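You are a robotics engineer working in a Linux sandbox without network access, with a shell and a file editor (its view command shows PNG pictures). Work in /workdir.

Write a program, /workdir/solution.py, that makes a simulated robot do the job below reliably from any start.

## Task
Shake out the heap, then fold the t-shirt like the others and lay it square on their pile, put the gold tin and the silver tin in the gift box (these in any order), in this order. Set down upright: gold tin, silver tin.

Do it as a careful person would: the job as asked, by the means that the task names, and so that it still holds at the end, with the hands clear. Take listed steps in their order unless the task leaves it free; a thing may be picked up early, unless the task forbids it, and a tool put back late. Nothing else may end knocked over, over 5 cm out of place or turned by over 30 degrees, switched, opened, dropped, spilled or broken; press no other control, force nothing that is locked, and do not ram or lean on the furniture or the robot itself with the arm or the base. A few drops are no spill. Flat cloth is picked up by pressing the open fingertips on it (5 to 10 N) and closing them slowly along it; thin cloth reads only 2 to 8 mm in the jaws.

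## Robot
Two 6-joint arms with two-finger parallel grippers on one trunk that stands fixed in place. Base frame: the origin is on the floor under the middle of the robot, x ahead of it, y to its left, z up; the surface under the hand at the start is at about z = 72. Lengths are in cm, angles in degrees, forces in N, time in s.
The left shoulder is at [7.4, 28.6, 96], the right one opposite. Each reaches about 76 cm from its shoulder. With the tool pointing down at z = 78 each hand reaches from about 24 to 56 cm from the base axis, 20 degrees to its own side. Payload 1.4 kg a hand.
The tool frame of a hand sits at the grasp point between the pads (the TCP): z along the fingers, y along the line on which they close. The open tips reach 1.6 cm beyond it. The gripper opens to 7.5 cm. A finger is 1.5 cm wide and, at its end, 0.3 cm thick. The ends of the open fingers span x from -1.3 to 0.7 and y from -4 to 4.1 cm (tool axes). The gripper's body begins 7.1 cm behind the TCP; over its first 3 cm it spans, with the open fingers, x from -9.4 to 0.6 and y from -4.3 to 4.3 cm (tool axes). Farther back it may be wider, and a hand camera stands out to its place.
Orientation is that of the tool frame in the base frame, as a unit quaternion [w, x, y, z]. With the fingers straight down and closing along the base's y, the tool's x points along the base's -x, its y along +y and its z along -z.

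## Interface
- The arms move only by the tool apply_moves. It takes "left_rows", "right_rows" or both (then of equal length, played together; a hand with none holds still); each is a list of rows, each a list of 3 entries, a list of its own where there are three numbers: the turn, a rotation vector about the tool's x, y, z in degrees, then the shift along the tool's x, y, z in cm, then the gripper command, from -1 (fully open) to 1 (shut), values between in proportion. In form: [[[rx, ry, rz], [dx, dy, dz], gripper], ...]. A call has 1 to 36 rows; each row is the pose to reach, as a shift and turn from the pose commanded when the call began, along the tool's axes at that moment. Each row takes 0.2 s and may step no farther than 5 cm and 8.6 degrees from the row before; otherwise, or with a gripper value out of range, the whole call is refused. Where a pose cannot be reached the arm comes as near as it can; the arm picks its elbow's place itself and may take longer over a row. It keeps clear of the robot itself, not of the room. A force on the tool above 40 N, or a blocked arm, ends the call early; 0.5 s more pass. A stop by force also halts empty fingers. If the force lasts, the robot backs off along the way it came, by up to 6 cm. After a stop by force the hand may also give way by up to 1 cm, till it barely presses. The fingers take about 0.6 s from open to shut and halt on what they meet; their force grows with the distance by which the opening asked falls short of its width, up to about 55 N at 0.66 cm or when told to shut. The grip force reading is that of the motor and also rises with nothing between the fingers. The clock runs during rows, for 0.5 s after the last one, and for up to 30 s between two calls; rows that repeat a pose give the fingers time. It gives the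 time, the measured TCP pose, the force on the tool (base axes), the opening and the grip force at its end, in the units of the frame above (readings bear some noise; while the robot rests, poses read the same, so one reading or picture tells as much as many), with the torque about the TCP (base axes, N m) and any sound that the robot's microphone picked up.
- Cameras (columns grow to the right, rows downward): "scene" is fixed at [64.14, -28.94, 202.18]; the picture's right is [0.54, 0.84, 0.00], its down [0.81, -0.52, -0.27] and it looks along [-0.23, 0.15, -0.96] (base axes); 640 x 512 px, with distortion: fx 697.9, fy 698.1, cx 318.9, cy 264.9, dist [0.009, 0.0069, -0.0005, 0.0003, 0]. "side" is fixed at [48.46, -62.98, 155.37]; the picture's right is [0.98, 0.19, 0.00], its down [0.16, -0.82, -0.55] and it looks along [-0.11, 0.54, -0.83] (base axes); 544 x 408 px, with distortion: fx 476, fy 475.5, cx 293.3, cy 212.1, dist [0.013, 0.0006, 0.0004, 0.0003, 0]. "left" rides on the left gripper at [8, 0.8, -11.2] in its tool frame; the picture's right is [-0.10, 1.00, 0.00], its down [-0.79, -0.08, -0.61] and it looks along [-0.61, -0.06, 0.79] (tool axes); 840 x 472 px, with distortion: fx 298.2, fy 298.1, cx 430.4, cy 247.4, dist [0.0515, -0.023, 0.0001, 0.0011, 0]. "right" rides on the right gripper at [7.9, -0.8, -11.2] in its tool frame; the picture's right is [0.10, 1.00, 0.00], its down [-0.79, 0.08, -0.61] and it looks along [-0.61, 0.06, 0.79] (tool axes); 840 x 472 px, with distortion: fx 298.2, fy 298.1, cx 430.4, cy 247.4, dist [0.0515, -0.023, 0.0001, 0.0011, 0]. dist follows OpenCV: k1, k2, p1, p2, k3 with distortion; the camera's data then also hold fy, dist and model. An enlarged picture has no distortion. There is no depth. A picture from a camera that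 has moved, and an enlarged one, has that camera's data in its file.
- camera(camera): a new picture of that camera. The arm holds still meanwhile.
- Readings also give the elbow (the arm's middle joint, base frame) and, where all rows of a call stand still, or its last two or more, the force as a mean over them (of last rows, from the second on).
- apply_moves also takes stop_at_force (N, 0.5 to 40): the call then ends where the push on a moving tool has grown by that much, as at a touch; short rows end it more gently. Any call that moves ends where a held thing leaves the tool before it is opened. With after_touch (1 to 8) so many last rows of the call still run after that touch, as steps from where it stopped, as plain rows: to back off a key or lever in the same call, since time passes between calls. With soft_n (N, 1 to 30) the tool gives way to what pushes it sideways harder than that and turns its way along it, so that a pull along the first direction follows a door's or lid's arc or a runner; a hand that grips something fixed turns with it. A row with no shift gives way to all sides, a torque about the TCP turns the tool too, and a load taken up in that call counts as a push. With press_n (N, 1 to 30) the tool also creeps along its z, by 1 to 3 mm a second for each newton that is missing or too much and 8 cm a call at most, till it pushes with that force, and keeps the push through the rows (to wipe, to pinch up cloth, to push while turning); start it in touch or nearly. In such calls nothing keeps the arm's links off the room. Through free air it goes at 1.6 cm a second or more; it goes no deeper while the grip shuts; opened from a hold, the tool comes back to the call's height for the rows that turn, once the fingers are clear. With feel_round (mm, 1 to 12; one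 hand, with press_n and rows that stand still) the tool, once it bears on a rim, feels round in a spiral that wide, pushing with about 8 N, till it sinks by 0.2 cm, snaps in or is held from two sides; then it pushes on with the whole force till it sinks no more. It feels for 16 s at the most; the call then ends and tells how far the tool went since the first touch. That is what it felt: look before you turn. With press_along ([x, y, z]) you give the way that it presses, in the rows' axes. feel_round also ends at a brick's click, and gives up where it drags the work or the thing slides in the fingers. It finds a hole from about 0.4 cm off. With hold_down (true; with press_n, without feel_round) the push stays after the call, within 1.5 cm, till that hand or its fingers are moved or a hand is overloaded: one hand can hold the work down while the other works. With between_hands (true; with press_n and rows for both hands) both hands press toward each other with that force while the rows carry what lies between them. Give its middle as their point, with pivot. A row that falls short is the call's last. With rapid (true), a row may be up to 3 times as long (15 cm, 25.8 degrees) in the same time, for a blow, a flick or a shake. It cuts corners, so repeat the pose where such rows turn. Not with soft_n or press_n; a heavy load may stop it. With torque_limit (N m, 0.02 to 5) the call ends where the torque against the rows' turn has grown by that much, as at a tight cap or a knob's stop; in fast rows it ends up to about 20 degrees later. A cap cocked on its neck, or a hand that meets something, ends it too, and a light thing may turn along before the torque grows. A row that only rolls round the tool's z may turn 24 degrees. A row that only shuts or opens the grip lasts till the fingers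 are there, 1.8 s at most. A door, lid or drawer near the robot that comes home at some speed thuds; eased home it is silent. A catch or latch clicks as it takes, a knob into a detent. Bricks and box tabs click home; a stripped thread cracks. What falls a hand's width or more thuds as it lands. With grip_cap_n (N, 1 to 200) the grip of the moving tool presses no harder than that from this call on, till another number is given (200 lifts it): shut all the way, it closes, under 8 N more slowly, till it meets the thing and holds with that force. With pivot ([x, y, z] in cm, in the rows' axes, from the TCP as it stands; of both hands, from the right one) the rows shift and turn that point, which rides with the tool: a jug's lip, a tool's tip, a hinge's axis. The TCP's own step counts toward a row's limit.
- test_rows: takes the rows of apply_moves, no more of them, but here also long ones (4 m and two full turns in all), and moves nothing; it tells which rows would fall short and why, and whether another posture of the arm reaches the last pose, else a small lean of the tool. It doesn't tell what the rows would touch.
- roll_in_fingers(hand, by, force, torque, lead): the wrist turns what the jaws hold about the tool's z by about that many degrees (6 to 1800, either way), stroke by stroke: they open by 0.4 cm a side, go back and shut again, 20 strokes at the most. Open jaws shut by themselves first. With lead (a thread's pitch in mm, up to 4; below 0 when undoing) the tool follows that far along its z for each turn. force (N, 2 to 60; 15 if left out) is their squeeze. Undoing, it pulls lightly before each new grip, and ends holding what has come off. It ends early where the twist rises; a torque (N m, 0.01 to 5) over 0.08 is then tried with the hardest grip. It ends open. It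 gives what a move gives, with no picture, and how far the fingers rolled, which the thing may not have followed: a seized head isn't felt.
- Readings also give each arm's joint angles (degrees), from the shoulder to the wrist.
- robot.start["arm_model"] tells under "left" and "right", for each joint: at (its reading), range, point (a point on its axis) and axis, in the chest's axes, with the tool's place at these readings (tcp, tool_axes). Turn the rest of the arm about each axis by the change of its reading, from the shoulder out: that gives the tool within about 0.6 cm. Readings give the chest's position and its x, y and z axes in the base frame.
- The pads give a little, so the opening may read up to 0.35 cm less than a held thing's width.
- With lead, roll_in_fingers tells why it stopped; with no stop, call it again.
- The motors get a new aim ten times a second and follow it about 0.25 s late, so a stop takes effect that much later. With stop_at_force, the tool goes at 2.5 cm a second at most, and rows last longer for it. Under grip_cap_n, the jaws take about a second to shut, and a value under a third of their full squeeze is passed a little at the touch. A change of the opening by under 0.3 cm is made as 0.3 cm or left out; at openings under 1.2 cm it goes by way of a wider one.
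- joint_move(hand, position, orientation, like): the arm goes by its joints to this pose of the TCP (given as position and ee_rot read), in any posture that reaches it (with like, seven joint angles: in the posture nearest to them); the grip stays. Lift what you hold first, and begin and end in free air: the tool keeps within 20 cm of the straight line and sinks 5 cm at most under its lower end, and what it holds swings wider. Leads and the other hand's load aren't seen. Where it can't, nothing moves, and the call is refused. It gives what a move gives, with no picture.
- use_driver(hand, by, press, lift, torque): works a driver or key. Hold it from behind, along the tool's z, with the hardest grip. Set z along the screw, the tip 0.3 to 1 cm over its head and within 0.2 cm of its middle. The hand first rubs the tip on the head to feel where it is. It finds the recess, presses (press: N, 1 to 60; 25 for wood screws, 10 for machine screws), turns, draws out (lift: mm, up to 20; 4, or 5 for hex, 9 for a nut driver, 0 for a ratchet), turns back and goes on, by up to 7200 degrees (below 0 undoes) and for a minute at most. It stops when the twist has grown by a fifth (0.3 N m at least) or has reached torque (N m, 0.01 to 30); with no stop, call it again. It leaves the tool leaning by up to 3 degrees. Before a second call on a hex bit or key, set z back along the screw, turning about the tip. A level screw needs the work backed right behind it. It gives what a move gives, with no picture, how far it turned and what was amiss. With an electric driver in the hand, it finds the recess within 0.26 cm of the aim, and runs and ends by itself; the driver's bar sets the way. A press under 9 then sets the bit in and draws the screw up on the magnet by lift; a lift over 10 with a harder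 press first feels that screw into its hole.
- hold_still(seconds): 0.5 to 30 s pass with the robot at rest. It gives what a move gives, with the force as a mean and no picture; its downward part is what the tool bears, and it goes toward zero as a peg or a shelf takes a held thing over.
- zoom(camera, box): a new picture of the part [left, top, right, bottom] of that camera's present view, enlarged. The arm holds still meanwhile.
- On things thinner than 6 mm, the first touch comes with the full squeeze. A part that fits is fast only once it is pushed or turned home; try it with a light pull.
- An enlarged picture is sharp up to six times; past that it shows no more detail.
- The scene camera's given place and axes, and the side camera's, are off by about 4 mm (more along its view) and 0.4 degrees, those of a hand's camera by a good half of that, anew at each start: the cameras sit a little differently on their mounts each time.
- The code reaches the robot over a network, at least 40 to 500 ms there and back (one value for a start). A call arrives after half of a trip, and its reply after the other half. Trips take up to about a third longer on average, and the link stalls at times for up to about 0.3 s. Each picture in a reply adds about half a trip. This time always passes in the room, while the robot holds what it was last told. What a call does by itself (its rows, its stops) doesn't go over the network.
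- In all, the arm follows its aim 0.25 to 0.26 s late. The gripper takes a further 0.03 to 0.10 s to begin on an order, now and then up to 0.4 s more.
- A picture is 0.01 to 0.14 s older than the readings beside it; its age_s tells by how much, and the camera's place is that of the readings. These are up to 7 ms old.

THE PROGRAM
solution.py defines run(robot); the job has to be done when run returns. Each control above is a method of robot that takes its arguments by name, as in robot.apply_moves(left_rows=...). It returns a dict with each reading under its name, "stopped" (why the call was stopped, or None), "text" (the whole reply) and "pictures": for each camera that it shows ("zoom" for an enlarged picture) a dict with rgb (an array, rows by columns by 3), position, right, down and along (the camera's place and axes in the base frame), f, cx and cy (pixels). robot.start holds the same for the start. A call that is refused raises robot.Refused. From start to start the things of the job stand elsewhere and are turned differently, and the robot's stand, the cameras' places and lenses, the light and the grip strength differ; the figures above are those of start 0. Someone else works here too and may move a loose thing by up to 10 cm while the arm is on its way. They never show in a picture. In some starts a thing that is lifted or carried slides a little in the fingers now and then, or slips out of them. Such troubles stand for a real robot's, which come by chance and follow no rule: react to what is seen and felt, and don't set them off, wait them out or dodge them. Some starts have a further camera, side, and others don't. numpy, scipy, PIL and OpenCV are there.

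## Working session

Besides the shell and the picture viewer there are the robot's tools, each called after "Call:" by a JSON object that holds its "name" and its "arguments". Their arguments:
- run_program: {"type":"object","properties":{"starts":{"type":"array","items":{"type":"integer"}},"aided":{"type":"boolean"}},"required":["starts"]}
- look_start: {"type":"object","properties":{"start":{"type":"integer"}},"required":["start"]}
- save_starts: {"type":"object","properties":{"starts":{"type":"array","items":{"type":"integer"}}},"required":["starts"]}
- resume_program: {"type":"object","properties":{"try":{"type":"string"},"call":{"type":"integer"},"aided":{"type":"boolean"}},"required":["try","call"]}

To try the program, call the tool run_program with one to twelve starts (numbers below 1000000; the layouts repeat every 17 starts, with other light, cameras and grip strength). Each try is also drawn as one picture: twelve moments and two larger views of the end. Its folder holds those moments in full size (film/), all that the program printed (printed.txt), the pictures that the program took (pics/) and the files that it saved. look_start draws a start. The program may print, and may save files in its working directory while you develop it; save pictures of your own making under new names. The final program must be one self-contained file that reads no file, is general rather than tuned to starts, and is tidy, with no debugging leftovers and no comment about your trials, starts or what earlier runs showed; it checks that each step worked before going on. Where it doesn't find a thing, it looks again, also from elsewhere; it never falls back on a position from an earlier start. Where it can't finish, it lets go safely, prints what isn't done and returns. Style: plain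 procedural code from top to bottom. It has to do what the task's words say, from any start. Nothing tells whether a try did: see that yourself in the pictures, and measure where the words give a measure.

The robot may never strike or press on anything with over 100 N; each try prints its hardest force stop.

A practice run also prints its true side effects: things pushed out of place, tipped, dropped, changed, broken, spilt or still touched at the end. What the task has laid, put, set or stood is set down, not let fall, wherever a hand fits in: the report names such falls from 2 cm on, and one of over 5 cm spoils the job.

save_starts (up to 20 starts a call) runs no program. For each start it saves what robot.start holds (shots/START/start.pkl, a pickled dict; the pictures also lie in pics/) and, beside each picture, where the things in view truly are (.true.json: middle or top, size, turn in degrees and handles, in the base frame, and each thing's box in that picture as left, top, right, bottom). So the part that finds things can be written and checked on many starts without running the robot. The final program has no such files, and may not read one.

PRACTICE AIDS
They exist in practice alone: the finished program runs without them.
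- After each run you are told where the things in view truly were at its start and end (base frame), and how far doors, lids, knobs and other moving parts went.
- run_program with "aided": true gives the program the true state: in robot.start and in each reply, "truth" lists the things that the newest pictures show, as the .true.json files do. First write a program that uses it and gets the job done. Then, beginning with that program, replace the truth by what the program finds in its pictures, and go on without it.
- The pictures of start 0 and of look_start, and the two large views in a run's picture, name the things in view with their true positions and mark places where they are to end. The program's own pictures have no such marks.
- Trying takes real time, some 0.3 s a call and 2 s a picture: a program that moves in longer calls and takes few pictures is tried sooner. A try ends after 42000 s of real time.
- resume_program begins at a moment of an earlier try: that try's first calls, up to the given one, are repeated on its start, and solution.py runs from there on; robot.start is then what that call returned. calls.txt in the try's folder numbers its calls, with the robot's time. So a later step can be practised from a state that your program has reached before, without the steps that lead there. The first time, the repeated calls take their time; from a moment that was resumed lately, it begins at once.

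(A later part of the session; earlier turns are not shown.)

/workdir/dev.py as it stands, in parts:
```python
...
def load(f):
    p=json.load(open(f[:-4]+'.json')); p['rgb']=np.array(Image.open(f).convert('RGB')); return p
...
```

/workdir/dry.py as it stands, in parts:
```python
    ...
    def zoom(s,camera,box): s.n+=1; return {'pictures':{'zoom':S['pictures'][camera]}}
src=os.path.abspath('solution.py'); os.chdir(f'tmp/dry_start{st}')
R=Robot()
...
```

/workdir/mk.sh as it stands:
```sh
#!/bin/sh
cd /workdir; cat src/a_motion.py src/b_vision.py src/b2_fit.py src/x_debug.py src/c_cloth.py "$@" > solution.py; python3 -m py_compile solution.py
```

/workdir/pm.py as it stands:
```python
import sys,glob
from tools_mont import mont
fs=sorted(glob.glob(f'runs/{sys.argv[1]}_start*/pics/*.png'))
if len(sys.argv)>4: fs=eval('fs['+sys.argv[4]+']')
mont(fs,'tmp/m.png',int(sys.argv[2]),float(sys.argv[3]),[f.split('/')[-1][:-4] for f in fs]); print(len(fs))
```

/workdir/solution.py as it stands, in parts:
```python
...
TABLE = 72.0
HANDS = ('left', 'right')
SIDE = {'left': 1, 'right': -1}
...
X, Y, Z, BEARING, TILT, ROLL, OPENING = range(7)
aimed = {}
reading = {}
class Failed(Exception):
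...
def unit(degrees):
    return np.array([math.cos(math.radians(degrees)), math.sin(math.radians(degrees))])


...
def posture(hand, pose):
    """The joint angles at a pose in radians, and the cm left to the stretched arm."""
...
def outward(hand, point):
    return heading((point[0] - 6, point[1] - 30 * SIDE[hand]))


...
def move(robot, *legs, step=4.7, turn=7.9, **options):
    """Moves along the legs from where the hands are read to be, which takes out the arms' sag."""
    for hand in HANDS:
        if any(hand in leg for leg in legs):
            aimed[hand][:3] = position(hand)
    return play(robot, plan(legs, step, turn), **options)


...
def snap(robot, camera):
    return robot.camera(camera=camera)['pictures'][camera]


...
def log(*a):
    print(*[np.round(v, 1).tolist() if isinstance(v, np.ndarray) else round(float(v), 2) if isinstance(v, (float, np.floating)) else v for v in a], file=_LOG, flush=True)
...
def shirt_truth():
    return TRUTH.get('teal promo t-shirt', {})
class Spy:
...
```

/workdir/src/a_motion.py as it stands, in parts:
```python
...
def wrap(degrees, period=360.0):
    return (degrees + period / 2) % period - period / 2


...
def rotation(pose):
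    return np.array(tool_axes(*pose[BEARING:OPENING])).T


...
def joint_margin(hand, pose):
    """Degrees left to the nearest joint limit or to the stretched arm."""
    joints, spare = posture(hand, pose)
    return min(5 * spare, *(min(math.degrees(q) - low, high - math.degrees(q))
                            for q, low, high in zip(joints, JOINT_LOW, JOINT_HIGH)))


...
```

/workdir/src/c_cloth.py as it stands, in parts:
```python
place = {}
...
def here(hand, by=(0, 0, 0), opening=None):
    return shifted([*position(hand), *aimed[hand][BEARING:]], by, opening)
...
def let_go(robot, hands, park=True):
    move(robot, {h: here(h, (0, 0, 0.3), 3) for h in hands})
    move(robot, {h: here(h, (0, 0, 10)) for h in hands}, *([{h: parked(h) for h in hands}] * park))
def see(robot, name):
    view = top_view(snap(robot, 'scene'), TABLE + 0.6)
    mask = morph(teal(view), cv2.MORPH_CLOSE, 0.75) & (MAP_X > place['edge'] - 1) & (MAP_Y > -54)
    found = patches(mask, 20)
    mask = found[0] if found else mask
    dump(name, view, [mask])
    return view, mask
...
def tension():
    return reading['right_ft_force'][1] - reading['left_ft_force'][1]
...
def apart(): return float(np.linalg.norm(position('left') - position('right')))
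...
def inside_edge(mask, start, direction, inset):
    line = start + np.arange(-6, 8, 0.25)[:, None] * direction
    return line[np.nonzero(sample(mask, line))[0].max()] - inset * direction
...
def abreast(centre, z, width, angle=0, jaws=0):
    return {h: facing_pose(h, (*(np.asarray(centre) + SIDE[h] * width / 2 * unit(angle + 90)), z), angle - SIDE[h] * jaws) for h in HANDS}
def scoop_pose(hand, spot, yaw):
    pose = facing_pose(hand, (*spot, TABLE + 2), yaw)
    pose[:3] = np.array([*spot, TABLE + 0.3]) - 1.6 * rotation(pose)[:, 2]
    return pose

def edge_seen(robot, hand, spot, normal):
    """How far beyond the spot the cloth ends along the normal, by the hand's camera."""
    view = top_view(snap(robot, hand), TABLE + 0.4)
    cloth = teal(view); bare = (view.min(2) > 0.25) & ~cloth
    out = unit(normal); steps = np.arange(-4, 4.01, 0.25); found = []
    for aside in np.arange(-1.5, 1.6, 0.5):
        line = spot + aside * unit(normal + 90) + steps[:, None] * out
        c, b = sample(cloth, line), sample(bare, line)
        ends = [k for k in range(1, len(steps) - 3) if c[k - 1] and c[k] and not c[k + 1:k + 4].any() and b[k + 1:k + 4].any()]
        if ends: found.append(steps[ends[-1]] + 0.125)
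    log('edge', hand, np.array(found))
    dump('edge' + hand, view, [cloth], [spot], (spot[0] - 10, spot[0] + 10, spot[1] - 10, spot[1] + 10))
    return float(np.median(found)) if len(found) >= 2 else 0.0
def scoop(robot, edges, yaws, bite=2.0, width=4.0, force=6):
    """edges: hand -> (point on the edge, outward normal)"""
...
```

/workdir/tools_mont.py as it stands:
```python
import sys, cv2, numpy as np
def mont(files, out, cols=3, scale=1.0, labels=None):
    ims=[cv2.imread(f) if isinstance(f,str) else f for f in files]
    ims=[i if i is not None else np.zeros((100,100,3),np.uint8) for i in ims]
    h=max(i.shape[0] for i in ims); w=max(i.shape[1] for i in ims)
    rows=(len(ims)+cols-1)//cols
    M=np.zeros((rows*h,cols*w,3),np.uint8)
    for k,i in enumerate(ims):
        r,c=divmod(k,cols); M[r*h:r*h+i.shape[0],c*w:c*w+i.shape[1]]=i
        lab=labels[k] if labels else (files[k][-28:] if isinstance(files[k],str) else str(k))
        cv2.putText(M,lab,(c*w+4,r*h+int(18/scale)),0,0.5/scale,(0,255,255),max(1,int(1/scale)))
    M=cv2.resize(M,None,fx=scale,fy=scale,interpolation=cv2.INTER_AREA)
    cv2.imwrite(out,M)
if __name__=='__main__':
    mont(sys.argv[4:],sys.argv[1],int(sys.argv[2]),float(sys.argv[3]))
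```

Call:
{"name": "resume_program", "arguments": {"try": "023_start11", "call": 93, "aided": true}}

```text
start 11: the program ran to its end; ended at 240 s after 24 calls; force stops 0; side effects: none; picture: runs/024_start11/film.png
truly, at the start (base frame, cm): teal promo t-shirt middle [56.3, -47.1, 75.6], its own corners (two of the hem, then the upper outer ends) [[55.9, -54.5, 72.3], [54.2, -45.9, 74.0], [66.4, -45.6, 72.1], [48.6, -52.5, 72.1]], the middle of its top edge [61.1, -37.8, 72.3], 17% lying open; gold tin middle [42.8, -5.8, 75.3], turned -90.0 degrees; gift box top [56.3, -9.4, 72.8], turned -90.0 degrees; silver tin middle [42.8, -13.2, 75.3], turned -90.0 degrees; barcode reader clear key middle [41.6, 18.8, 76.3], slid to -0.0 (shut 0.0, open 0.2); barcode reader power key middle [43.0, 21.2, 76.3], slid to -0.0 (shut 0.0, open 0.2); barcode reader middle [44.0, 19.0, 74.2], turned -30.0 degrees; gift tray middle [50.3, -9.5, 72.5], turned -90.0 degrees; gift box middle [56.3, -9.4, 74.9], turned -90.0 degrees
truly, at the end (base frame, cm): teal promo t-shirt middle [47.3, -8.6, 73.8], its own corners (two of the hem, then the upper outer ends) [[42.4, -5.2, 72.2], [54.5, -0.3, 74.0], [42.3, -12.9, 72.1], [54.2, -19.2, 72.4]], the middle of its top edge [46.7, -25.8, 72.2], 37% lying open; gold tin middle [63.8, 13.8, 75.3], turned -94.0 degrees; gift box top [74.9, 13.0, 72.8], turned -92.0 degrees; silver tin middle [61.4, 9.6, 75.3], turned -91.0 degrees; barcode reader power key middle [43.0, 21.2, 76.3], slid to -0.0 (shut 0.0, open 0.2); barcode reader clear key middle [41.6, 18.8, 76.3], slid to -0.0 (shut 0.0, open 0.2); barcode reader middle [44.0, 19.0, 74.2], turned -30.0 degrees; strawberry wafer pack middle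 [62.0, 33.5, 73.1], turned -86.0 degrees
truly, parts that move: barcode reader clear key slides from 0 (shut) to 2 (open) mm: -0 at the start, -0 to -0 on the way, -0 at the end; barcode reader power key slides from 0 (shut) to 2 (open) mm: -0 at the start, -0 to -0 on the way, -0 at the end
```

```bash
cd /workdir; cut -c1-200 runs/024_start11/log.txt; python3 pm.py 024 4 0.6
```

```text
1  t=196.2 real 33 n 12  l [29.8, -8.7, 102.0] b-58 t18 err[2.6, -1.6, -2.0] 5deg F[0.2, 0.3, -1.5] w0.29 | r [44.0, -39.2, 102.0] b-14 t6 err[0.1, 0.3, 0.6] 1deg F[0.7, -1.0, 0.0] w0.44
    TEXT left hand out of reach, approached as far as the arm can: row 9 (row 9: joint 4 at its end (1 is at the shoulder); short by 2.6 cm and 4.0 degrees)
tension -1.3 31.02
2  camera side
3  t=200.7 real 91 n 18  l [54.0, 0.9, 74.2] b-31 t18 err[-0.5, 1.4, 2.3] 4deg F[-0.1, -0.1, -0.8] w0.29 | r [67.0, -26.9, 74.2] b3 t20 err[0.1, -0.1, 0.8] 1deg F[-3.4, -0.8, -0.1] w0.42
4  camera side
5 let_go t=202.2 real 110 n 1  l [53.5, 2.3, 76.8] b-31 t18 err[0.0, 0.0, -0.4] 4deg F[-0.4, 0.3, 0.2] w2.99 | r [67.0, -27.0, 75.3] b3 t20 err[-0.0, -0.0, -0.4] 1deg F[-1.9, -0.1, -0.6] w3.02
6 let_go t=207.7 real 127 n 24  l [28.0, 40.0, 100.0] b24 t0 err[2.2, 0.4, 1.4] 5deg F[0.9, -0.5, -0.7] w2.99 | r [22.0, -54.0, 100.0] b-56 t0 err[-0.0, -0.3, -0.7] 1deg F[1.0, 0.4, -0.3] w3.02
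7 see camera scene [[54, -32, 72], [42, -5, 72], [44, 2, 72], [60, -33, 72]] neck [40.4, -21.1, 72.2] open 0.5
8  camera side
spots {'left': (array([58.74112531, -0.68608018]), 25), 'right': (array([ 37.89604621, -10.4063002 ]), 205)}
9 scoop t=211.9 real 134 n 14  l [58.3, -0.2, 77.7] b-30 t30 err[-1.6, 0.1, -0.8] 4deg F[-2.1, 2.0, -0.2] w6.99 | r [39.0, -9.9, 77.9] b31 t0 err[0.2, 0.2, 1.1] 1deg F[0.1, -0.7, 1.3] w6.99
10 edge_seen<scoop camera left
edge left [-0.9, -0.6, -0.9, -1.1, -0.9, -1.4, -1.4]
11 edge_seen<scoop camera right
edge right [0.4, 0.6, 0.9, 1.1, 1.4, 1.6, 1.9]
12 scoop t=213.9 real 150 n 1  l [57.5, -0.5, 75.7] b-31 t30 err[0.1, -0.1, 0.3] 4deg F[-1.6, 1.0, 1.6] w5.49 | r [38.0, -10.4, 75.9] b32 t0 err[-0.0, 0.1, -0.2] 1deg F[0.3, -0.1, 0.4] w5.49
13 scoop t=222.5 real 238 n 11  l [57.5, -0.5, 75.7] b-31 t30 err[-0.2, -0.7, -0.5] 4deg F[2.2, -2.6, 2.7] w0.29 | r [38.0, -10.4, 75.9] b32 t0 err[1.2, 0.6, -0.6] 4deg F[1.9, 0.8, -1.2] w0.29
14  camera left
15  camera right
16  t=227.3 real 279 n 17  l [44.0, -2.5, 115.0] b-41 t48 err[-0.7, -2.0, -1.5] 6deg F[0.1, -2.5, 0.2] w0.26 | r [44.0, -25.5, 115.0] b7 t34 err[-1.2, -0.2, -0.5] 2deg F[2.3, 2.1, 1.0] w0.29
tension 4.6 21.31
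17  camera side
18  t=230.7 real 307 n 13  l [60.0, -2.5, 95.0] b-31 t46 err[-1.0, -0.4, 1.6] 6deg F[-0.8, -1.7, -1.0] w0.26 | r [60.0, -25.5, 95.0] b5 t28 err[-0.6, 1.2, 0.9] 3deg F[-3.4, 2.3, -1.4] w0.29
19  camera side
20  t=234.2 real 336 n 13  l [38.0, -4.0, 74.8] b-47 t0 err[1.8, 1.2, 0.0] 5deg F[0.6, -5.3, -0.2] w0.26 | r [38.0, -24.0, 74.8] b11 t0 err[0.9, 0.2, -0.6] 5deg F[1.8, 4.6, -0.6] w0.29
21 let_go t=235.6 real 347 n 1  l [39.8, -2.8, 75.1] b-47 t0 err[-0.2, 1.8, -0.4] 4deg F[0.8, -0.6, 0.6] w3.04 | r [38.8, -23.8, 74.5] b11 t0 err[-0.6, -1.5, -0.2] 1deg F[0.5, 0.4, -0.8] w2.99
22 let_go t=239.0 real 364 n 13  l [28.0, 40.0, 100.0] b24 t0 err[1.7, 0.1, 1.4] 5deg F[-0.4, 0.4, -1.3] w3.04 | r [22.0, -54.0, 100.0] b-56 t0 err[0.2, -0.4, 0.4] 0deg F[0.3, 0.2, 0.3] w2.99
23 see camera scene [[42, -5, 72], [54, 0, 74], [42, -13, 72], [54, -19, 72]] neck [46.7, -25.8, 72.2] open 0.37
24  camera side
12
```

View /workdir/tmp/m.png

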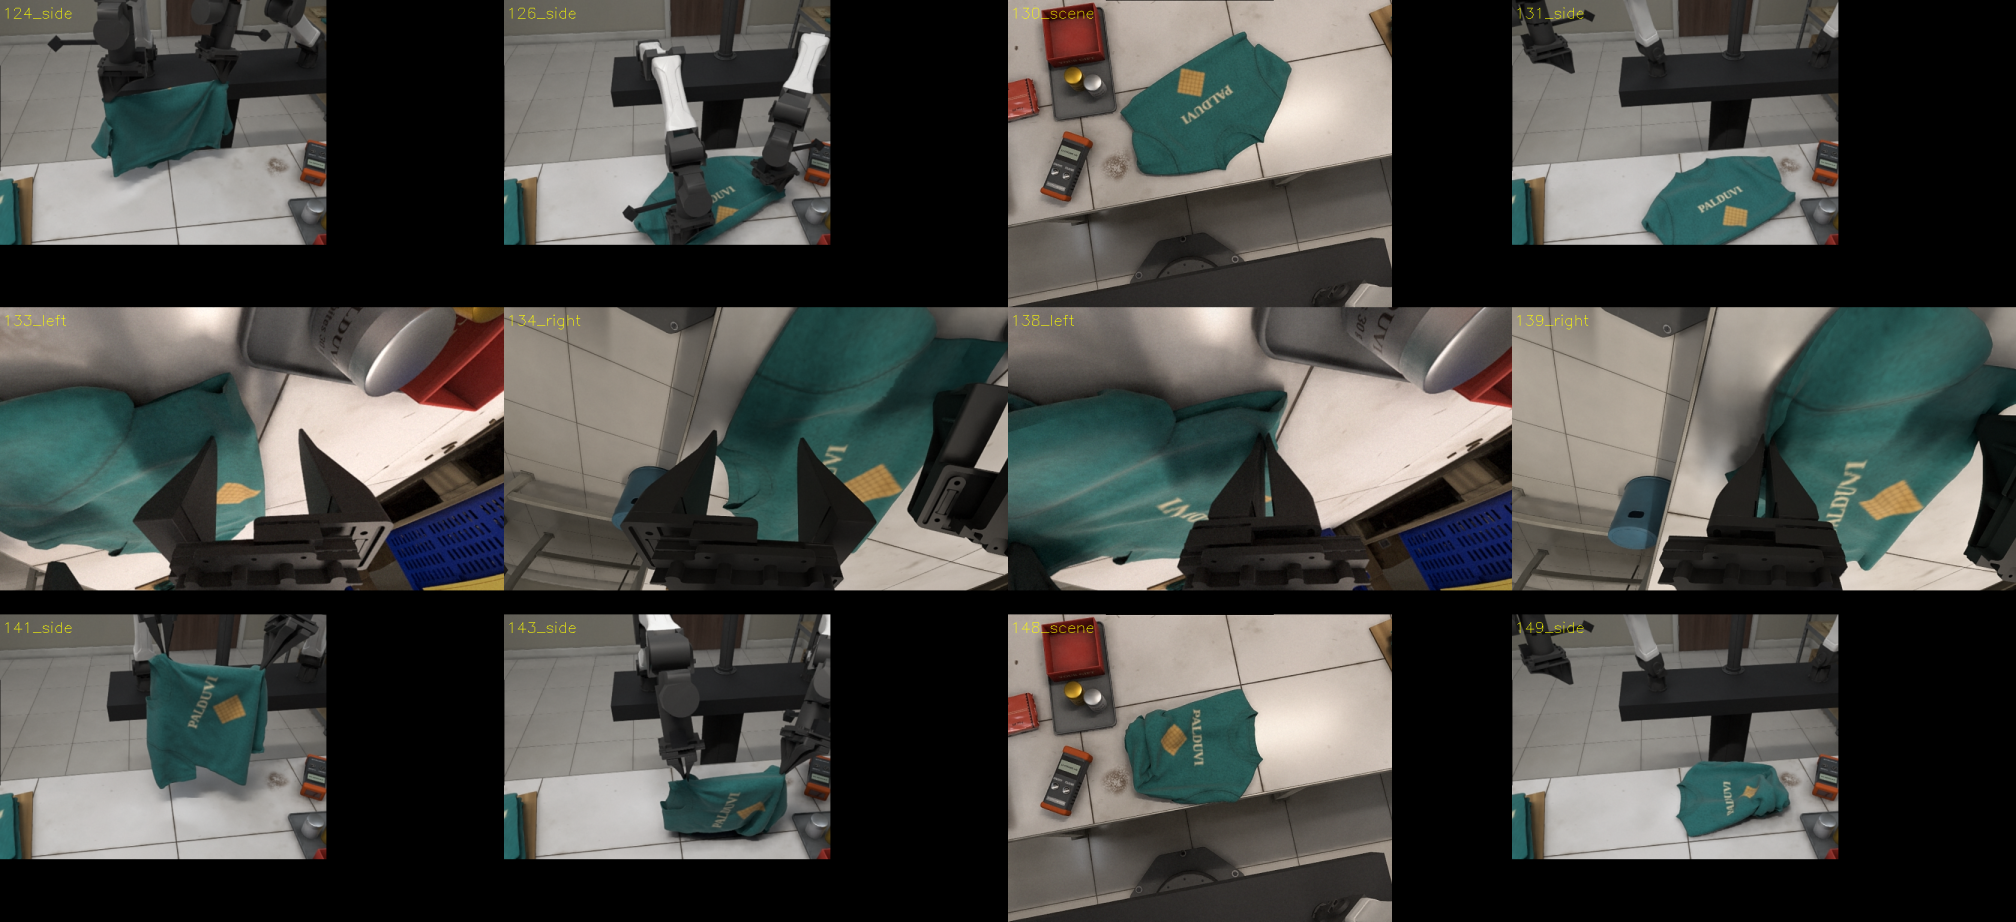

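```bash
cd /workdir
cat > tmp/reach.py <<'E'
exec(open('dev.py').read())
def best(hand,spot,closing):
    for tilt in range(0,41,4):
        for sg in (1,-1):
          for yaw in (closing+90,closing-90):
            b=yaw if sg>0 else yaw+180
            for roll in ((0,) if sg>0 else (180,)):
                p=np.array([0,0,0,yaw,sg*tilt,0,0.]); p[:3]=np.array([*spot,72.3])-1.6*rotation(p)[:,2]
                if joint_margin(hand,p)>5: return '%3d%s'%(sg*tilt,'+' if wrap(yaw-closing)>0 else '-')
    return '  . '
for hand,closing in (('left',0),('left',20),('right',0),('right',-20),('right',20)):
    print(hand,closing,'   y=',list(range(10,-41,-5)))
    for x in range(62,48,-2):
        print(x,' '.join(best(hand,(x,y),closing) for y in range(10,-41,-5)))
E
python3 tmp/reach.py
```

```text
left 0    y= [10, 5, 0, -5, -10, -15, -20, -25, -30, -35, -40]
62   .    .    .    .    .    .    .    .    .    .    . 
60   .    .    .    .    .    .    .    .    .    .    . 
58 -20+ -32+   .    .    .    .    .    .    .    .    . 
56   0+ -12+ -24+   .    .    .    .    .    .    .    . 
54   0+  -4+ -24+  40-   .    .    .    .    .    .    . 
52   0+  -4+  20-  32-   .    .    .    .    .    .    . 
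50   0+   4-  16-  24-  36-   .    .    .    .    .    . 
left 20    y= [10, 5, 0, -5, -10, -15, -20, -25, -30, -35, -40]
62  36-  40-   .    .    .    .    .    .    .    .    . 
60  28-  36-  40-   .    .    .    .    .    .    .    . 
58  24-  28-  32-  40-   .    .    .    .    .    .    . 
56  16-  20-  28-  36-   .    .    .    .    .    .    . 
54   8-  16-  24-  32-  36-   .    .    .    .    .    . 
52   4-  12-  20-  24-  32-  40-   .    .    .    .    . 
50   0-   8-  12-  20-  28-  36-   .    .    .    .    . 
right 0    y= [10, 5, 0, -5, -10, -15, -20, -25, -30, -35, -40]
62   .    .    .    .    .    .    .    .    .    .    . 
60   .    .    .    .    .    .    .    .    .    .    . 
58   .    .    .  -32- -20-  -8-   0-   0-   0+   0+   0+
56   .    .  -24- -12-   0-   0-   0+   0+   0+   0+   0+
54   .   40+ -24-  -4-   0-   0+   0+   0+   0+   0+   0+
52   .   32+  20+  -4-   0+   0+   0+   0+   0+   0+   0+
50  36+  24+  16+   4+   0+   0+   0+   0+   0+   0+   0+
right -20    y= [10, 5, 0, -5, -10, -15, -20, -25, -30, -35, -40]
62   .    .    .   40+  36+  32+ -16- -16- -28-   .    . 
60   .    .   40+  36+  28+  24+ -16-   0-  -4- -12-   . 
58   .   40+  32+  28+  24+  16+  12+   0-   0-   0-   0-
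56   .   36+  28+  20+  16+  12+   4+   0+   0+   0+   0+
54  36+  32+  24+  16+   8+   4+   0+   0+   0+   0+   0+
52  32+  24+  20+  12+   4+   0+   0+   0+   0+   0+   0+
50  28+  20+  12+   8+   0+   0+   0+   0+   0+   0+   0+
right 20    y= [10, 5, 0, -5, -10, -15, -20, -25, -30, -35, -40]
62   .    .    .    .    .    .    .    .  -28+ -16+ -16+
60   .    .    .    .    .    .    .  -12+  -4+   0+ -16+
58   .    .    .    .    .    .    0+   0+   0+   0+  12-
56   .    .    .    .    .    0+   0+   0+   0+   0+   4-
54   .    .    .    .    0+   0+   0+   0+   0+   0+   0-
52   .    .    .    0-   0+   0+   0+   0+   0+   0+   0-
50   .    .    0-   0+   0+   0+   0+   0+   0+   0+   0-
```

```bash
cd /workdir; python3 - <<'E'
s=open('src/c_cloth.py').read()
a=s.index("def scoop_pose"); b=s.index("def edge_seen")
s=s[:a]+'''def scoop_pose(hand, spot, yaw):
    """Both fingertips on the table, the jaws closing level across yaw."""
    for tilt in range(0, 43, 2):
        pose = np.array([0, 0, 0, yaw, tilt, 0, np.nan])
        pose[:3] = np.array([*spot, TABLE + 0.3]) - 1.6 * rotation(pose)[:, 2]
        if joint_margin(hand, pose) > 5:
            if tilt == 0:
                pose[BEARING] = outward(hand, spot); pose[ROLL] = wrap(yaw - pose[BEARING])
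            return pose
    raise Failed('out of reach %s %s' % (hand, spot))
def go(robot, *legs, **options):
    if not move(robot, *legs, **options): raise Failed('move cut short')
'''+s[b:]
open('src/c_cloth.py','w').write(s)
E
cat > src/e20.py <<'E'


def run(robot):
    robot = Spy(robot); reading.update(robot.start); place['edge'] = 33
    aimed['left'] = np.array([54, -1.2, 124, -12, 80, 0, 0.]); aimed['right'] = np.array([54, -32.8, 124, 12, 66, 0, 0.])
    phi = 20; d, n = unit(phi), unit(phi + 90); F = np.array([35., -22]); width = 34.5
    def hold(v, z, w, jaws=0): return abreast(F + v * d, z, w, phi, jaws)
    go(robot, hold(26, 123, width), {**hold(26, 123, width), 'rows': 2}, hold(25, 121, width), hold(-3, 94, width), step=4)
    view, mask = see(robot, 'chest'); snap(robot, 'side')
    neck = np.array(shirt_truth()['neck'][:2]); C = neck + 0.9 * d; log('collar', C, (C - F) @ d, (C - F) @ n)
    F = C - 25.3 * d
    go(robot, hold(0, 94, width), hold(14, 83, width), hold(20.5, 76, width - 1.5), hold(20.8, 74.5, width - 3), step=3)
    let_go(robot, HANDS)
    view, mask = see(robot, 'half'); snap(robot, 'side')
    neck = np.array(shirt_truth()['neck'][:2])
    edges = {h: (inside_edge(mask, neck + SIDE[h] * 11.3 * n - 2 * d, d, 0), phi) for h in HANDS}
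    log('edges', edges)
    if not scoop(robot, edges, {h: phi - SIDE[h] * 90 for h in HANDS}, 3.0, 5): return
    for h in HANDS: snap(robot, h)
    width = apart() + 2.5; F = np.array([41., -21])
    go(robot, {h: here(h, (0, 0, 8)) for h in HANDS}, hold(22, 101, width, 90), step=3)
    log('tension', tension(), apart()); snap(robot, 'side')
    go(robot, hold(25, 99, width, 90), hold(2, 76, width, 90), hold(0, 74.3, width - 2.5, 90), step=3)
    let_go(robot, HANDS)
    view, mask = see(robot, 'flipped'); snap(robot, 'side')
    neck = np.array(shirt_truth()['neck'][:2])
    edges = {'left': (inside_edge(mask, neck + 10.75 * n + 22 * d, d, 0), phi), 'right': (inside_edge(mask, neck + 10.75 * n + 2 * d, -d, 0), phi + 180)}
    log('spots', edges)
    if not scoop(robot, edges, {h: phi - 90 for h in HANDS}, {'left': 2.5, 'right': 3}, 5): return
    for h in HANDS: snap(robot, h)
    width = apart() + 3; c = (edges['left'][0] + edges['right'][0]) / 2
    go(robot, abreast(c, 84, width - 2, phi - 90), abreast((46, -14), 100, width, -30), abreast((44, -14), 115, width), step=3)
    log('tension', tension(), apart()); snap(robot, 'side')
    far = 60; w = 23
    go(robot, abreast((far - 19, -14), 72 + w + 18, width), abreast((far, -14), 72 + w, width), step=2.5)
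    snap(robot, 'side')
    go(robot, abreast((far - 14, -14), 82, width - 0.5), abreast((far - 20, -14), 76, width - 2), abreast((far - 22, -14), 74.8, width - 3), step=2.5)
    let_go(robot, HANDS)
    view, mask = see(robot, 'packet'); snap(robot, 'side')
E
./mk.sh src/e20.py && cat > tmp/chk.py <<'E'
import runpy,numpy as np
G=runpy.run_path('solution.py'); globals().update({k:v for k,v in G.items() if not k.startswith('__')})
phi=20; d,n=unit(phi),unit(phi+90)
for F,v,z,w,j in (((35,-22),26,123,34.5,0),((35,-22),-3,94,34.5,0),((35,-22),20.8,74.5,31.5,0),((41,-21),25,99,25,90),((41,-21),22,101,25,90),((41,-21),0,74.3,22,90)):
    P=abreast(np.array(F)+v*d,z,w,phi,j); print([(np.round(p[:6]).tolist(),round(joint_margin(h,p))) for h,p in P.items()])
C=np.array([35,-22])+22*d
for h in HANDS: print(scoop_pose(h,C+SIDE[h]*11.3*n,phi-SIDE[h]*90).round())
print(scoop_pose('left',np.array([41,-21])+21*d+10.75*n,-70).round(),scoop_pose('right',np.array([41,-21])-1*d+10.75*n,-70).round())
E
cd tmp; sed -i "s#'solution.py'#'/workdir/solution.py'#" chk.py; python3 chk.py
```

```text
[([54.0, 3.0, 123.0, -30.0, 68.0, 50.0], 9), ([65.0, -29.0, 123.0, 1.0, 78.0, 19.0], 8)]
[([26.0, -7.0, 94.0, -61.0, 0.0, 81.0], 10), ([38.0, -39.0, 94.0, -16.0, 0.0, 36.0], 17)]
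[([49.0, -0.0, 74.0, -35.0, 8.0, 55.0], 8), ([60.0, -30.0, 74.0, 0.0, 14.0, 20.0], 7)]
[([60.0, -1.0, 99.0, -30.0, 48.0, -40.0], 10), ([69.0, -24.0, 99.0, 5.0, 40.0, 102.0], 10)]
[([57.0, -2.0, 101.0, -32.0, 46.0, -38.0], 9), ([66.0, -25.0, 101.0, 5.0, 36.0, 102.0], 10)]
[([37.0, -11.0, 74.0, -52.0, 8.0, -18.0], 7), ([45.0, -31.0, 74.0, -2.0, 0.0, 102.0], 22)]
[ 52.  -3.  74. -70.  22.   0.  nan]Traceback (most recent call last):
  File "/workdir/tmp/chk.py", line 7, in <module>
    for h in HANDS: print(scoop_pose(h,C+SIDE[h]*11.3*n,phi-SIDE[h]*90).round())
                          ~~~~~~~~~~^^^^^^^^^^^^^^^^^^^^^^^^^^^^^^^^^^^
  File "/workdir/solution.py", line 488, in scoop_pose
    raise Failed('out of reach %s %s' % (hand, spot))
<run_path>.Failed: out of reach right [ 59.53806528 -25.09408346]
```

```bash
cd /workdir; sed -i 's/for tilt in range(0, 43, 2):/for tilt in sorted(range(-10, 43, 2), key=abs):/; s/if joint_margin(hand, pose) > 5:/if joint_margin(hand, pose) > 4:/' src/c_cloth.py; sed -i 's/F = np.array(\[35., -22\])/F = np.array([33., -24])/' src/e20.py; ./mk.sh src/e20.py; sed -i 's/(35,-22)/(33,-24)/g; s/\[35,-22\]/[33,-24]/' tmp/chk.py; cd tmp; python3 chk.py
```

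```text
[([52.0, 1.0, 123.0, -32.0, 66.0, 52.0], 7), ([63.0, -31.0, 123.0, -1.0, 74.0, 21.0], 7)]
[([24.0, -9.0, 94.0, -65.0, 0.0, 85.0], 9), ([36.0, -41.0, 94.0, -20.0, 0.0, 40.0], 18)]
[([47.0, -2.0, 74.0, -38.0, 6.0, 58.0], 7), ([58.0, -32.0, 74.0, -2.0, 10.0, 22.0], 9)]
[([60.0, -1.0, 99.0, -30.0, 48.0, -40.0], 10), ([69.0, -24.0, 99.0, 5.0, 40.0, 102.0], 10)]
[([57.0, -2.0, 101.0, -32.0, 46.0, -38.0], 9), ([66.0, -25.0, 101.0, 5.0, 36.0, 102.0], 10)]
[([37.0, -11.0, 74.0, -52.0, 8.0, -18.0], 7), ([45.0, -31.0, 74.0, -2.0, 0.0, 102.0], 22)]
[ 50.  -5.  74. -70.  20.   0.  nan]
[ 58. -27.  74.   3.   0. 107.  nan]
[ 57.  -3.  74. -70.  34.   0.  nan] [  36.  -11.   74.   32.    0. -102.   nan]
```

Call:
{"name": "resume_program", "arguments": {"try": "013_start11", "call": 79, "aided": true}}

```text
start 11: the program crashed; ended at 204 s after 22 calls; force stops 0; side effects: none; picture: runs/025_start11/film.png
truly, at the start (base frame, cm): teal promo t-shirt middle [56.3, -47.1, 75.6], its own corners (two of the hem, then the upper outer ends) [[55.9, -54.5, 72.3], [54.2, -45.9, 74.0], [66.4, -45.6, 72.1], [48.6, -52.5, 72.1]], the middle of its top edge [61.1, -37.8, 72.3], 17% lying open; gold tin middle [42.8, -5.8, 75.3], turned -90.0 degrees; gift box top [56.3, -9.4, 72.8], turned -90.0 degrees; silver tin middle [42.8, -13.2, 75.3], turned -90.0 degrees; barcode reader clear key middle [41.6, 18.8, 76.3], slid to -0.0 (shut 0.0, open 0.2); barcode reader power key middle [43.0, 21.2, 76.3], slid to -0.0 (shut 0.0, open 0.2); barcode reader middle [44.0, 19.0, 74.2], turned -30.0 degrees; gift tray middle [50.3, -9.5, 72.5], turned -90.0 degrees; gift box middle [56.3, -9.4, 74.9], turned -90.0 degrees
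truly, at the end (base frame, cm): teal promo t-shirt middle [50.9, -16.7, 73.0], its own corners (two of the hem, then the upper outer ends) [[43.9, -35.7, 73.7], [34.4, -5.2, 73.5], [45.8, 3.5, 74.0], [60.0, -32.6, 73.6]], the middle of its top edge [59.5, -13.2, 72.3], 44% lying open; gold tin middle [63.8, 13.8, 75.3], turned -94.0 degrees; gift box top [74.9, 13.0, 72.8], turned -92.0 degrees; silver tin middle [61.4, 9.6, 75.3], turned -91.0 degrees; barcode reader power key middle [43.0, 21.2, 76.3], slid to -0.0 (shut 0.0, open 0.2); barcode reader clear key middle [41.6, 18.8, 76.3], slid to -0.0 (shut 0.0, open 0.2); barcode reader middle [44.0, 19.0, 74.2], turned -30.0 degrees; strawberry wafer pack middle [62.0, 33.5, 73.1], turned -86.0 degrees
truly, parts that move: barcode reader clear key slides from 0 (shut) to 2 (open) mm: -0 at the start, -0 to -0 on the way, -0 at the end; barcode reader power key slides from 0 (shut) to 2 (open) mm: -0 at the start, -0 to -0 on the way, -0 at the end
Traceback (most recent call last):
  File "solution.py", line 544, in run
    edges = {'left': (inside_edge(mask, neck + 10.75 * n + 22 * d, d, 0), phi), 'right': (inside_edge(mask, neck + 10.75 * n + 2 * d, -d, 0), phi + 180)}
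                      ~~~~~~~~~~~^^^^^^^^^^^^^^^^^^^^^^^^^^^^^^^^^^^^^^^
  File "solution.py", line 472, in inside_edge
    return line[np.nonzero(sample(mask, line))[0].max()] - inset * direction
                ~~~~~~~~~~~~~~~~~~~~~~~~~~~~~~~~~~~~~^^
ValueError: zero-size array to reduction operation maximum which has no identity
```

```bash
cd /workdir; cut -c1-200 runs/025_start11/log.txt; python3 pm.py 025 5 0.55
```

```text
1 go t=164.0 real 29 n 20  l [24.3, -8.8, 94.0] b-65 t0 err[0.5, -0.7, 0.5] 3deg F[1.1, -2.2, -0.3] w0.23 | r [36.1, -41.2, 94.0] b-20 t0 err[0.2, 0.9, -0.3] 2deg F[0.6, 1.5, 0.6] w0.29
2 see camera scene [[37, -40, 93], [26, -8, 92], [43, 2, 74], [57, -34, 74]] neck [57.4, -14.0, 72.4] open 0.57
3  camera side
collar [58.2, -13.7] 27.25 1.05
4 go t=167.7 real 55 n 13  l [48.6, -0.4, 74.5] b-36 t8 err[-0.3, 0.6, 0.9] 2deg F[1.6, -1.9, -0.9] w0.23 | r [59.4, -30.0, 74.5] b-0 t14 err[-0.1, -0.0, 0.6] 2deg F[-1.1, 0.4, -0.1] w0.29
5 let_go t=169.1 real 64 n 1  l [48.4, 0.2, 75.7] b-36 t8 err[-0.2, 0.7, -0.7] 1deg F[-0.6, 0.3, 0.3] w3.04 | r [59.3, -30.0, 75.4] b-0 t14 err[-0.1, -0.4, -0.4] 1deg F[-1.9, 0.2, -0.8] w2.99
6 let_go t=172.3 real 72 n 13  l [28.0, 40.0, 100.0] b24 t0 err[-0.2, -0.3, -0.3] 2deg F[-0.4, -0.6, -1.5] w3.04 | r [22.0, -54.0, 100.0] b-56 t0 err[0.3, -0.8, -0.4] 0deg F[0.2, 1.8, -1.2] w2.99
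7 see camera scene [[61, -30, 72], [50, 2, 73], [45, 3, 74], [56, -34, 74]] neck [58.6, -14.0, 72.5] open 0.48
8  camera side
edges {'left': (array([52.85578714, -4.06551367]), 20), 'right': (array([ 59.4108266 , -25.73009208]), 20)}
9 scoop t=178.8 real 77 n 24  l [52.2, -3.6, 77.8] b-70 t24 err[0.5, 1.0, 0.6] 1deg F[0.1, 0.6, -0.3] w6.84 | r [58.9, -25.9, 77.9] b4 t0 err[-0.0, 0.1, 1.2] 1deg F[0.3, -0.6, 1.3] w7.07
10 edge_seen<scoop camera left
edge left [-0.4, -0.1, -0.1, -0.1, -0.1, -0.1, 0.1]
11 edge_seen<scoop camera right
edge right [0.6, 0.6, 0.6, 0.4, 0.6, 0.6, 0.6]
12 scoop t=180.6 real 83 n 1  l [52.0, -3.7, 75.8] b-70 t24 err[-0.1, -0.1, -0.1] 1deg F[0.4, -0.3, 0.7] w5.04 | r [59.5, -25.7, 75.9] b5 t0 err[-0.5, 0.1, -1.0] 1deg F[-1.1, -0.5, 0.1] w4.99
13 scoop t=189.8 real 169 n 11  l [52.0, -3.7, 75.8] b-70 t24 err[-0.2, -0.5, -0.2] 1deg F[-1.2, 1.2, 1.8] w0.23 | r [59.5, -25.7, 75.9] b5 t0 err[0.0, 0.1, -0.7] 1deg F[-0.4, -0.1, -0.7] w0.39
14  camera left
15  camera right
16 go t=193.0 real 194 n 10  l [57.4, -1.6, 101.0] b-32 t46 err[0.1, -0.4, -1.7] 2deg F[3.3, -2.9, 1.4] w0.23 | r [66.0, -25.3, 101.0] b4 t36 err[0.1, 0.5, -0.9] 3deg F[4.4, 1.2, 1.3] w0.26
tension 4.1 24.37
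17  camera side
18 go t=196.7 real 222 n 14  l [37.1, -10.3, 74.3] b-52 t8 err[0.5, 0.3, 1.7] 1deg F[0.2, -0.3, -0.4] w0.23 | r [44.9, -31.7, 74.3] b-2 t0 err[0.4, 0.1, 1.3] 2deg F[1.1, 1.0, -0.3] w0.26
19 let_go t=198.0 real 232 n 1  l [37.6, -10.0, 76.3] b-52 t8 err[-0.4, 0.5, -0.3] 0deg F[-1.4, 1.2, 0.1] w3.04 | r [45.3, -31.6, 75.9] b-2 t0 err[-0.2, -0.4, -0.4] 1deg F[0.5, -0.4, 0.5] w2.96
20 let_go t=203.3 real 243 n 23  l [28.0, 40.0, 100.0] b24 t0 err[-0.4, -0.5, 0.5] 2deg F[-1.0, -0.9, -0.3] w3.04 | r [22.0, -54.0, 100.0] b-56 t0 err[0.2, -0.4, 0.4] 1deg F[-1.2, 0.3, -1.1] w2.96
21 see camera scene [[44, -36, 74], [34, -5, 74], [46, 4, 74], [60, -33, 74]] neck [59.5, -13.2, 72.3] open 0.44
22  camera side
12
```

View /workdir/tmp/m.png

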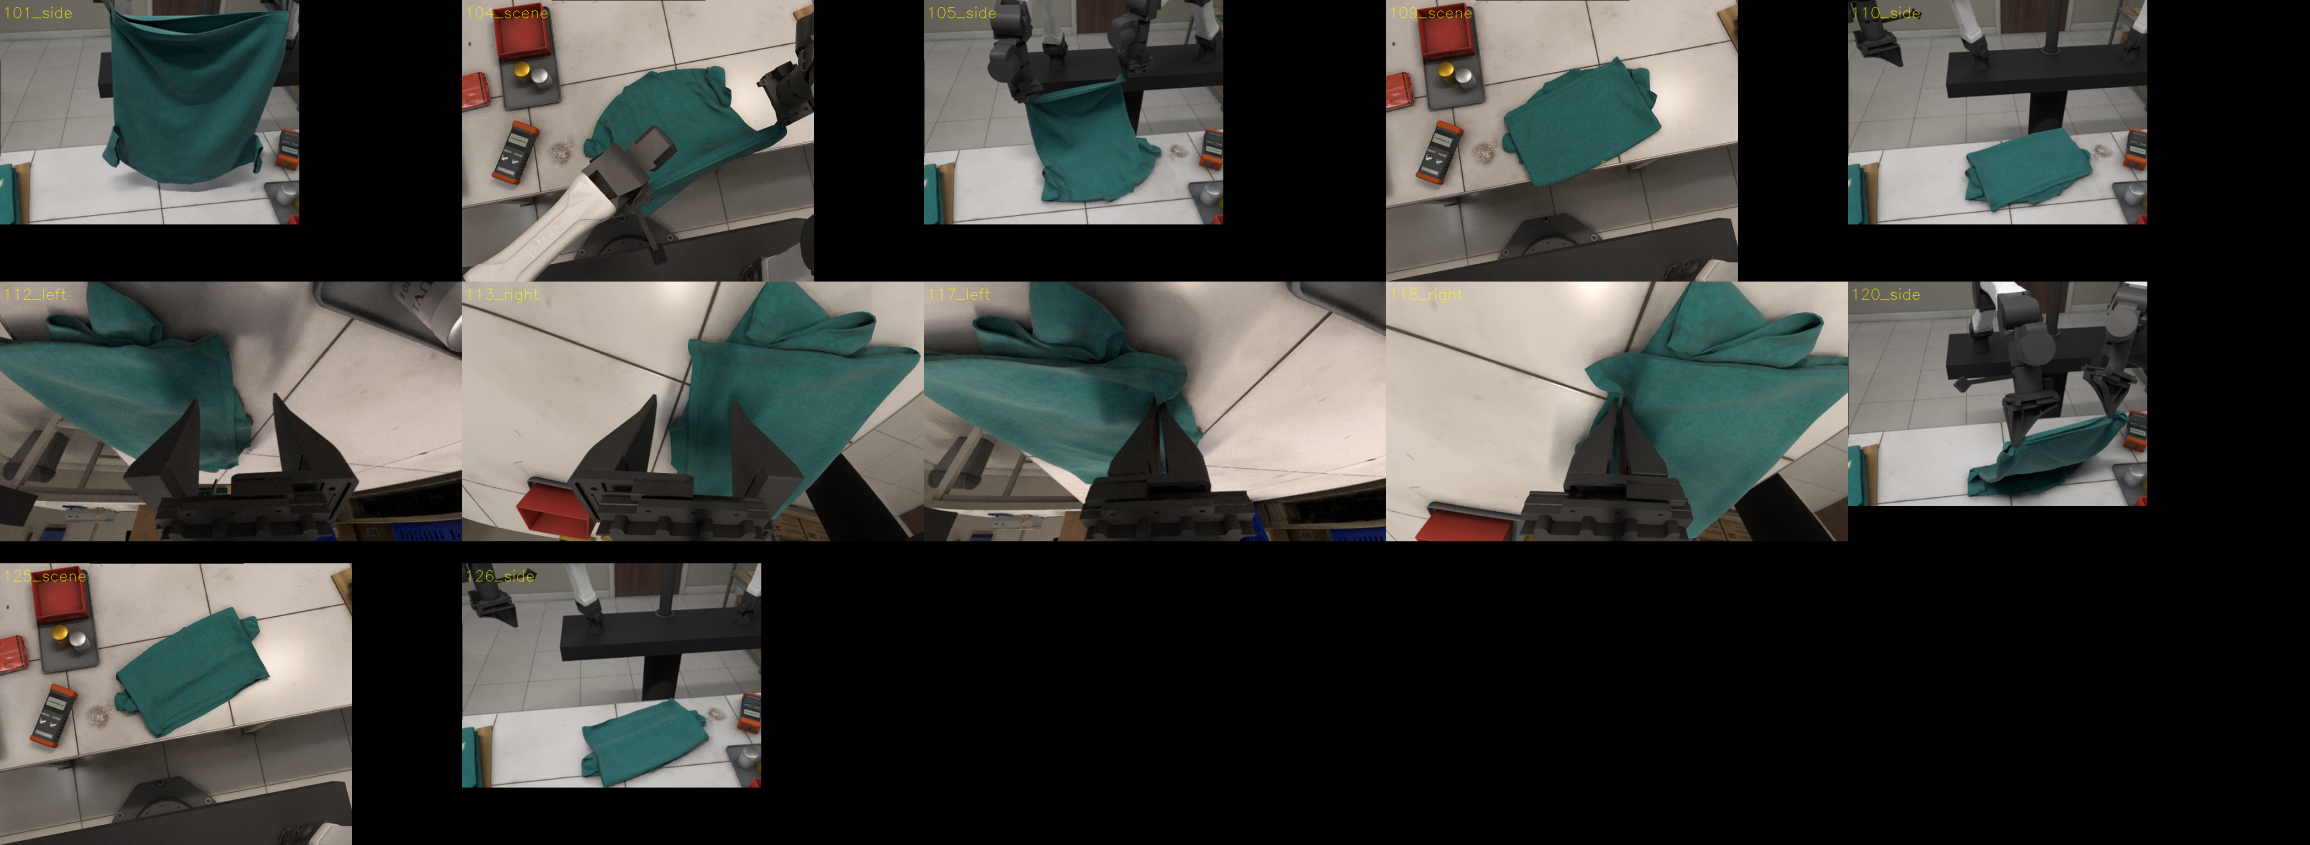

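```bash
cd /workdir
grep -h "pinch" runs/016_start11/log.txt runs/019_start11/log.txt runs/015_start11/log.txt | cut -c1-220; cat src/e15.py; cat runs/024_start11/calls.txt | sed -n 93,103p
```

```text
11 pinch t=233.3 real 150 n 12  r [47.2, -20.4, 77.9] b0 t0 err[-0.1, 0.4, 1.5] 1deg F[-1.0, 0.1, 1.0] w7.36
12 pinch t=242.5 real 294 n 12  r [47.2, -20.4, 75.9] b0 t0 err[-0.5, -0.2, -1.6] 1deg F[3.4, 0.5, -1.2] w0.44
2 pinch t=234.7 real 4 n 18  l [36.9, -19.3, 77.7] b-62 t26 err[0.6, 0.5, 4.7] 1deg F[-1.6, 3.2, 0.3] w4.52 | r [57.2, -20.2, 77.9] b62 t12 err[-0.8, -0.7, 6.3] 2deg F[0.2, -1.1, 0.2] w4.50
3 pinch t=248.9 real 160 n 15  l [36.9, -19.3, 75.7] b-62 t26 err[0.6, -0.1, -0.4] 2deg F[3.3, -3.0, 0.0] w0.47 | r [57.2, -20.2, 75.9] b62 t12 err[-0.8, 0.4, -0.7] 3deg F[-1.4, -0.5, -0.8] w0.39
7 pinch t=205.2 real 71 n 21  l [50.7, 2.9, 77.9] b-90 t12 err[0.6, 0.6, 0.5] 1deg F[-0.2, 0.0, 0.9] w2.65 | r [48.1, -39.7, 77.9] b90 t0 err[0.5, -0.1, 0.8] 1deg F[0.3, 0.5, 0.9] w2.68
8 pinch t=209.0 real 110 n 11  l [50.7, 2.9, 75.9] b-90 t12 err[-0.4, 0.0, -0.9] 2deg F[-2.9, 1.2, 0.8] w0.16 | r [48.1, -39.7, 75.9] b90 t0 err[-0.6, 0.4, -1.2] 1deg F[-1.2, -0.5, -0.3] w0.21


def apart(): return float(np.linalg.norm(position('left') - position('right')))
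def held(hand, point, yaw):
    return at(hand, point, None, 0, yaw - outward(hand, point))
def run(robot):
    robot = Spy(robot); reading.update(robot.start); place['edge'] = 33
    for h in HANDS: aimed[h] = parked(h, 3)
    view, mask = see(robot, 'strip')
    points = MAP[mask]; y = (points[:, 1].min() + points[:, 1].max()) / 2 + 0.5
    row = points[abs(points[:, 1] - y) < 1]
    spots = {'left': np.array([row[:, 0].min() + 1.2, y]), 'right': np.array([row[:, 0].max() - 1.4, y])}
    log('spots', *spots.values())
    if not pinch(robot, {'left': pinch_pose('left', spots['left'], -62), 'right': pinch_pose('right', spots['right'], 62)}, 4.5, 7): return
    snap(robot, 'side')
    width = apart() + 1; centre = (spots['left'] + spots['right']) / 2
    def bar(centre, z, angle, yaws): return {h: held(h, (*(centre + SIDE[h] * width / 2 * unit(angle)), z), w) for h, w in zip(HANDS, yaws)}
    move(robot, bar(centre, 101, 180, (-62, 62)), step=3)
    snap(robot, 'side')
    move(robot, bar(np.array([45, -12]), 101, 135, (-85, 30)), bar(np.array([38, -6]), 101, 90, (-105, -5)), step=3)
    snap(robot, 'side')
    move(robot, bar(np.array([36, -6]), 99, 90, (-105, -5)), bar(np.array([58, -6]), 77.5, 90, (-105, -5)), step=2.5)
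    move(robot, bar(np.array([59, -6]), 76, 90, (-105, -5)))
    snap(robot, 'side')
    let_go(robot, HANDS)
    see(robot, 'half'); snap(robot, 'side')
93 193.8 s apply_moves
94 196.2 s apply_moves
95 196.4 s camera
96 200.7 s apply_moves
97 200.8 s camera
98 202.2 s apply_moves
99 207.7 s apply_moves
100 207.9 s camera
101 208.2 s camera
102 211.9 s apply_moves
103 212.1 s camera
```

```bash
cd /workdir; cat > tmp/chk.py <<'E'
import runpy,numpy as np
G=runpy.run_path('/workdir/solution.py'); globals().update({k:v for k,v in G.items() if not k.startswith('__')})
for p in ([28.0,-9.6,102,-61,18,-4],[29.8,-8.7,102,-58,18,-7],[29,-1,88,-53,0,-37],[29,-1,100,-53,10,-37]):
    print(np.degrees(posture('left',np.array(p+[0.]))[0]).round(), posture('left',np.array(p+[0.]))[1])
p=[42.2,-40.1,102,-16,0,131,0.]; print(np.degrees(posture('right',np.array(p))[0]).round())
E
cd tmp; python3 chk.py; grep TEXT ../runs/023_start11/log.txt ../runs/024_start11/log.txt; python3 -c "
import pickle;S=pickle.load(open('/workdir/shots/11/start.pkl','rb'));print([j['range'] for j in S['arm_model']['left']['joints']] if 'joints' in S['arm_model']['left'] else S['arm_model']['left'])"
```

```text
[61. 40. 41. 81. 90. -4.] 1.4533726920145256
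[59. 40. 40. 82. 90. -6.] 1.3634004263339534
[ 57.  36.  80.  64.  90. -33.] 8.327294467236278
[ 57.  25.  69.  76.  91. -33.] 5.842685419774988
[ -10.   18.   75.   87.   90. -125.]
../runs/023_start11/log.txt:    TEXT left hand out of reach, approached as far as the arm can: row 10 (row 10: joint 4 at its end (1 is at the shoulder); short by 1.2 cm and 2.0 degrees) | right hand out of reach, approached as far as the arm can: row 10 (row 10: joint 6 at its end (1 is at the shoulder); short by 2.4 cm and 5.0 degrees)
../runs/023_start11/log.txt:    TEXT right hand out of reach, approached as far as the arm can: row 1 (row 1: joint 6 at its end (1 is at the shoulder); short by 0.7 cm and 0.0 degrees)
../runs/023_start11/log.txt:    TEXT right hand out of reach, approached as far as the arm can: row 2 (row 2: joint 4 at its end (1 is at the shoulder); short by 2.4 cm and 0.0 degrees)
../runs/024_start11/log.txt:    TEXT left hand out of reach, approached as far as the arm can: row 9 (row 9: joint 4 at its end (1 is at the shoulder); short by 2.6 cm and 4.0 degrees)
{'at': [47.55, 23.96, 0.0, 74.42, 80.93, 90.29, 47.36], 'range': [[-148.0, 173.0], [-88.0, 118.0], [0.0, 0.0], [2.0, 175.0], [-88.0, 88.0], [2.0, 178.0], [-118.0, 118.0]], 'point': [[6.0, 30.0, -4.09], [7.35, 28.52, 0.0], [7.35, 28.52, 0.0], [14.58, 20.61, 24.13], [31.53, 2.08, 26.49], [34.26, -0.9, 19.14], [31.64, 2.0, 15.56]], 'axis': [[0.0, 0.0, -1.0], [0.7379, 0.6749, 0.0], [0.0, 0.0, 0.0], [0.7379, 0.6749, 0.0], [0.7379, 0.6749, 0.0], [0.6748, -0.7379, 0.0121], [-0.0119, 0.0055, 0.9999]], 'slides': [False, False, False, False, False, False, False], 'tcp': [27.39, 1.94, 2.41], 'tool_axes': [[-0.9999, 0.0034, -0.0119], [0.0035, 1.0, -0.0055], [0.0119, -0.0055, -0.9999]]}
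```

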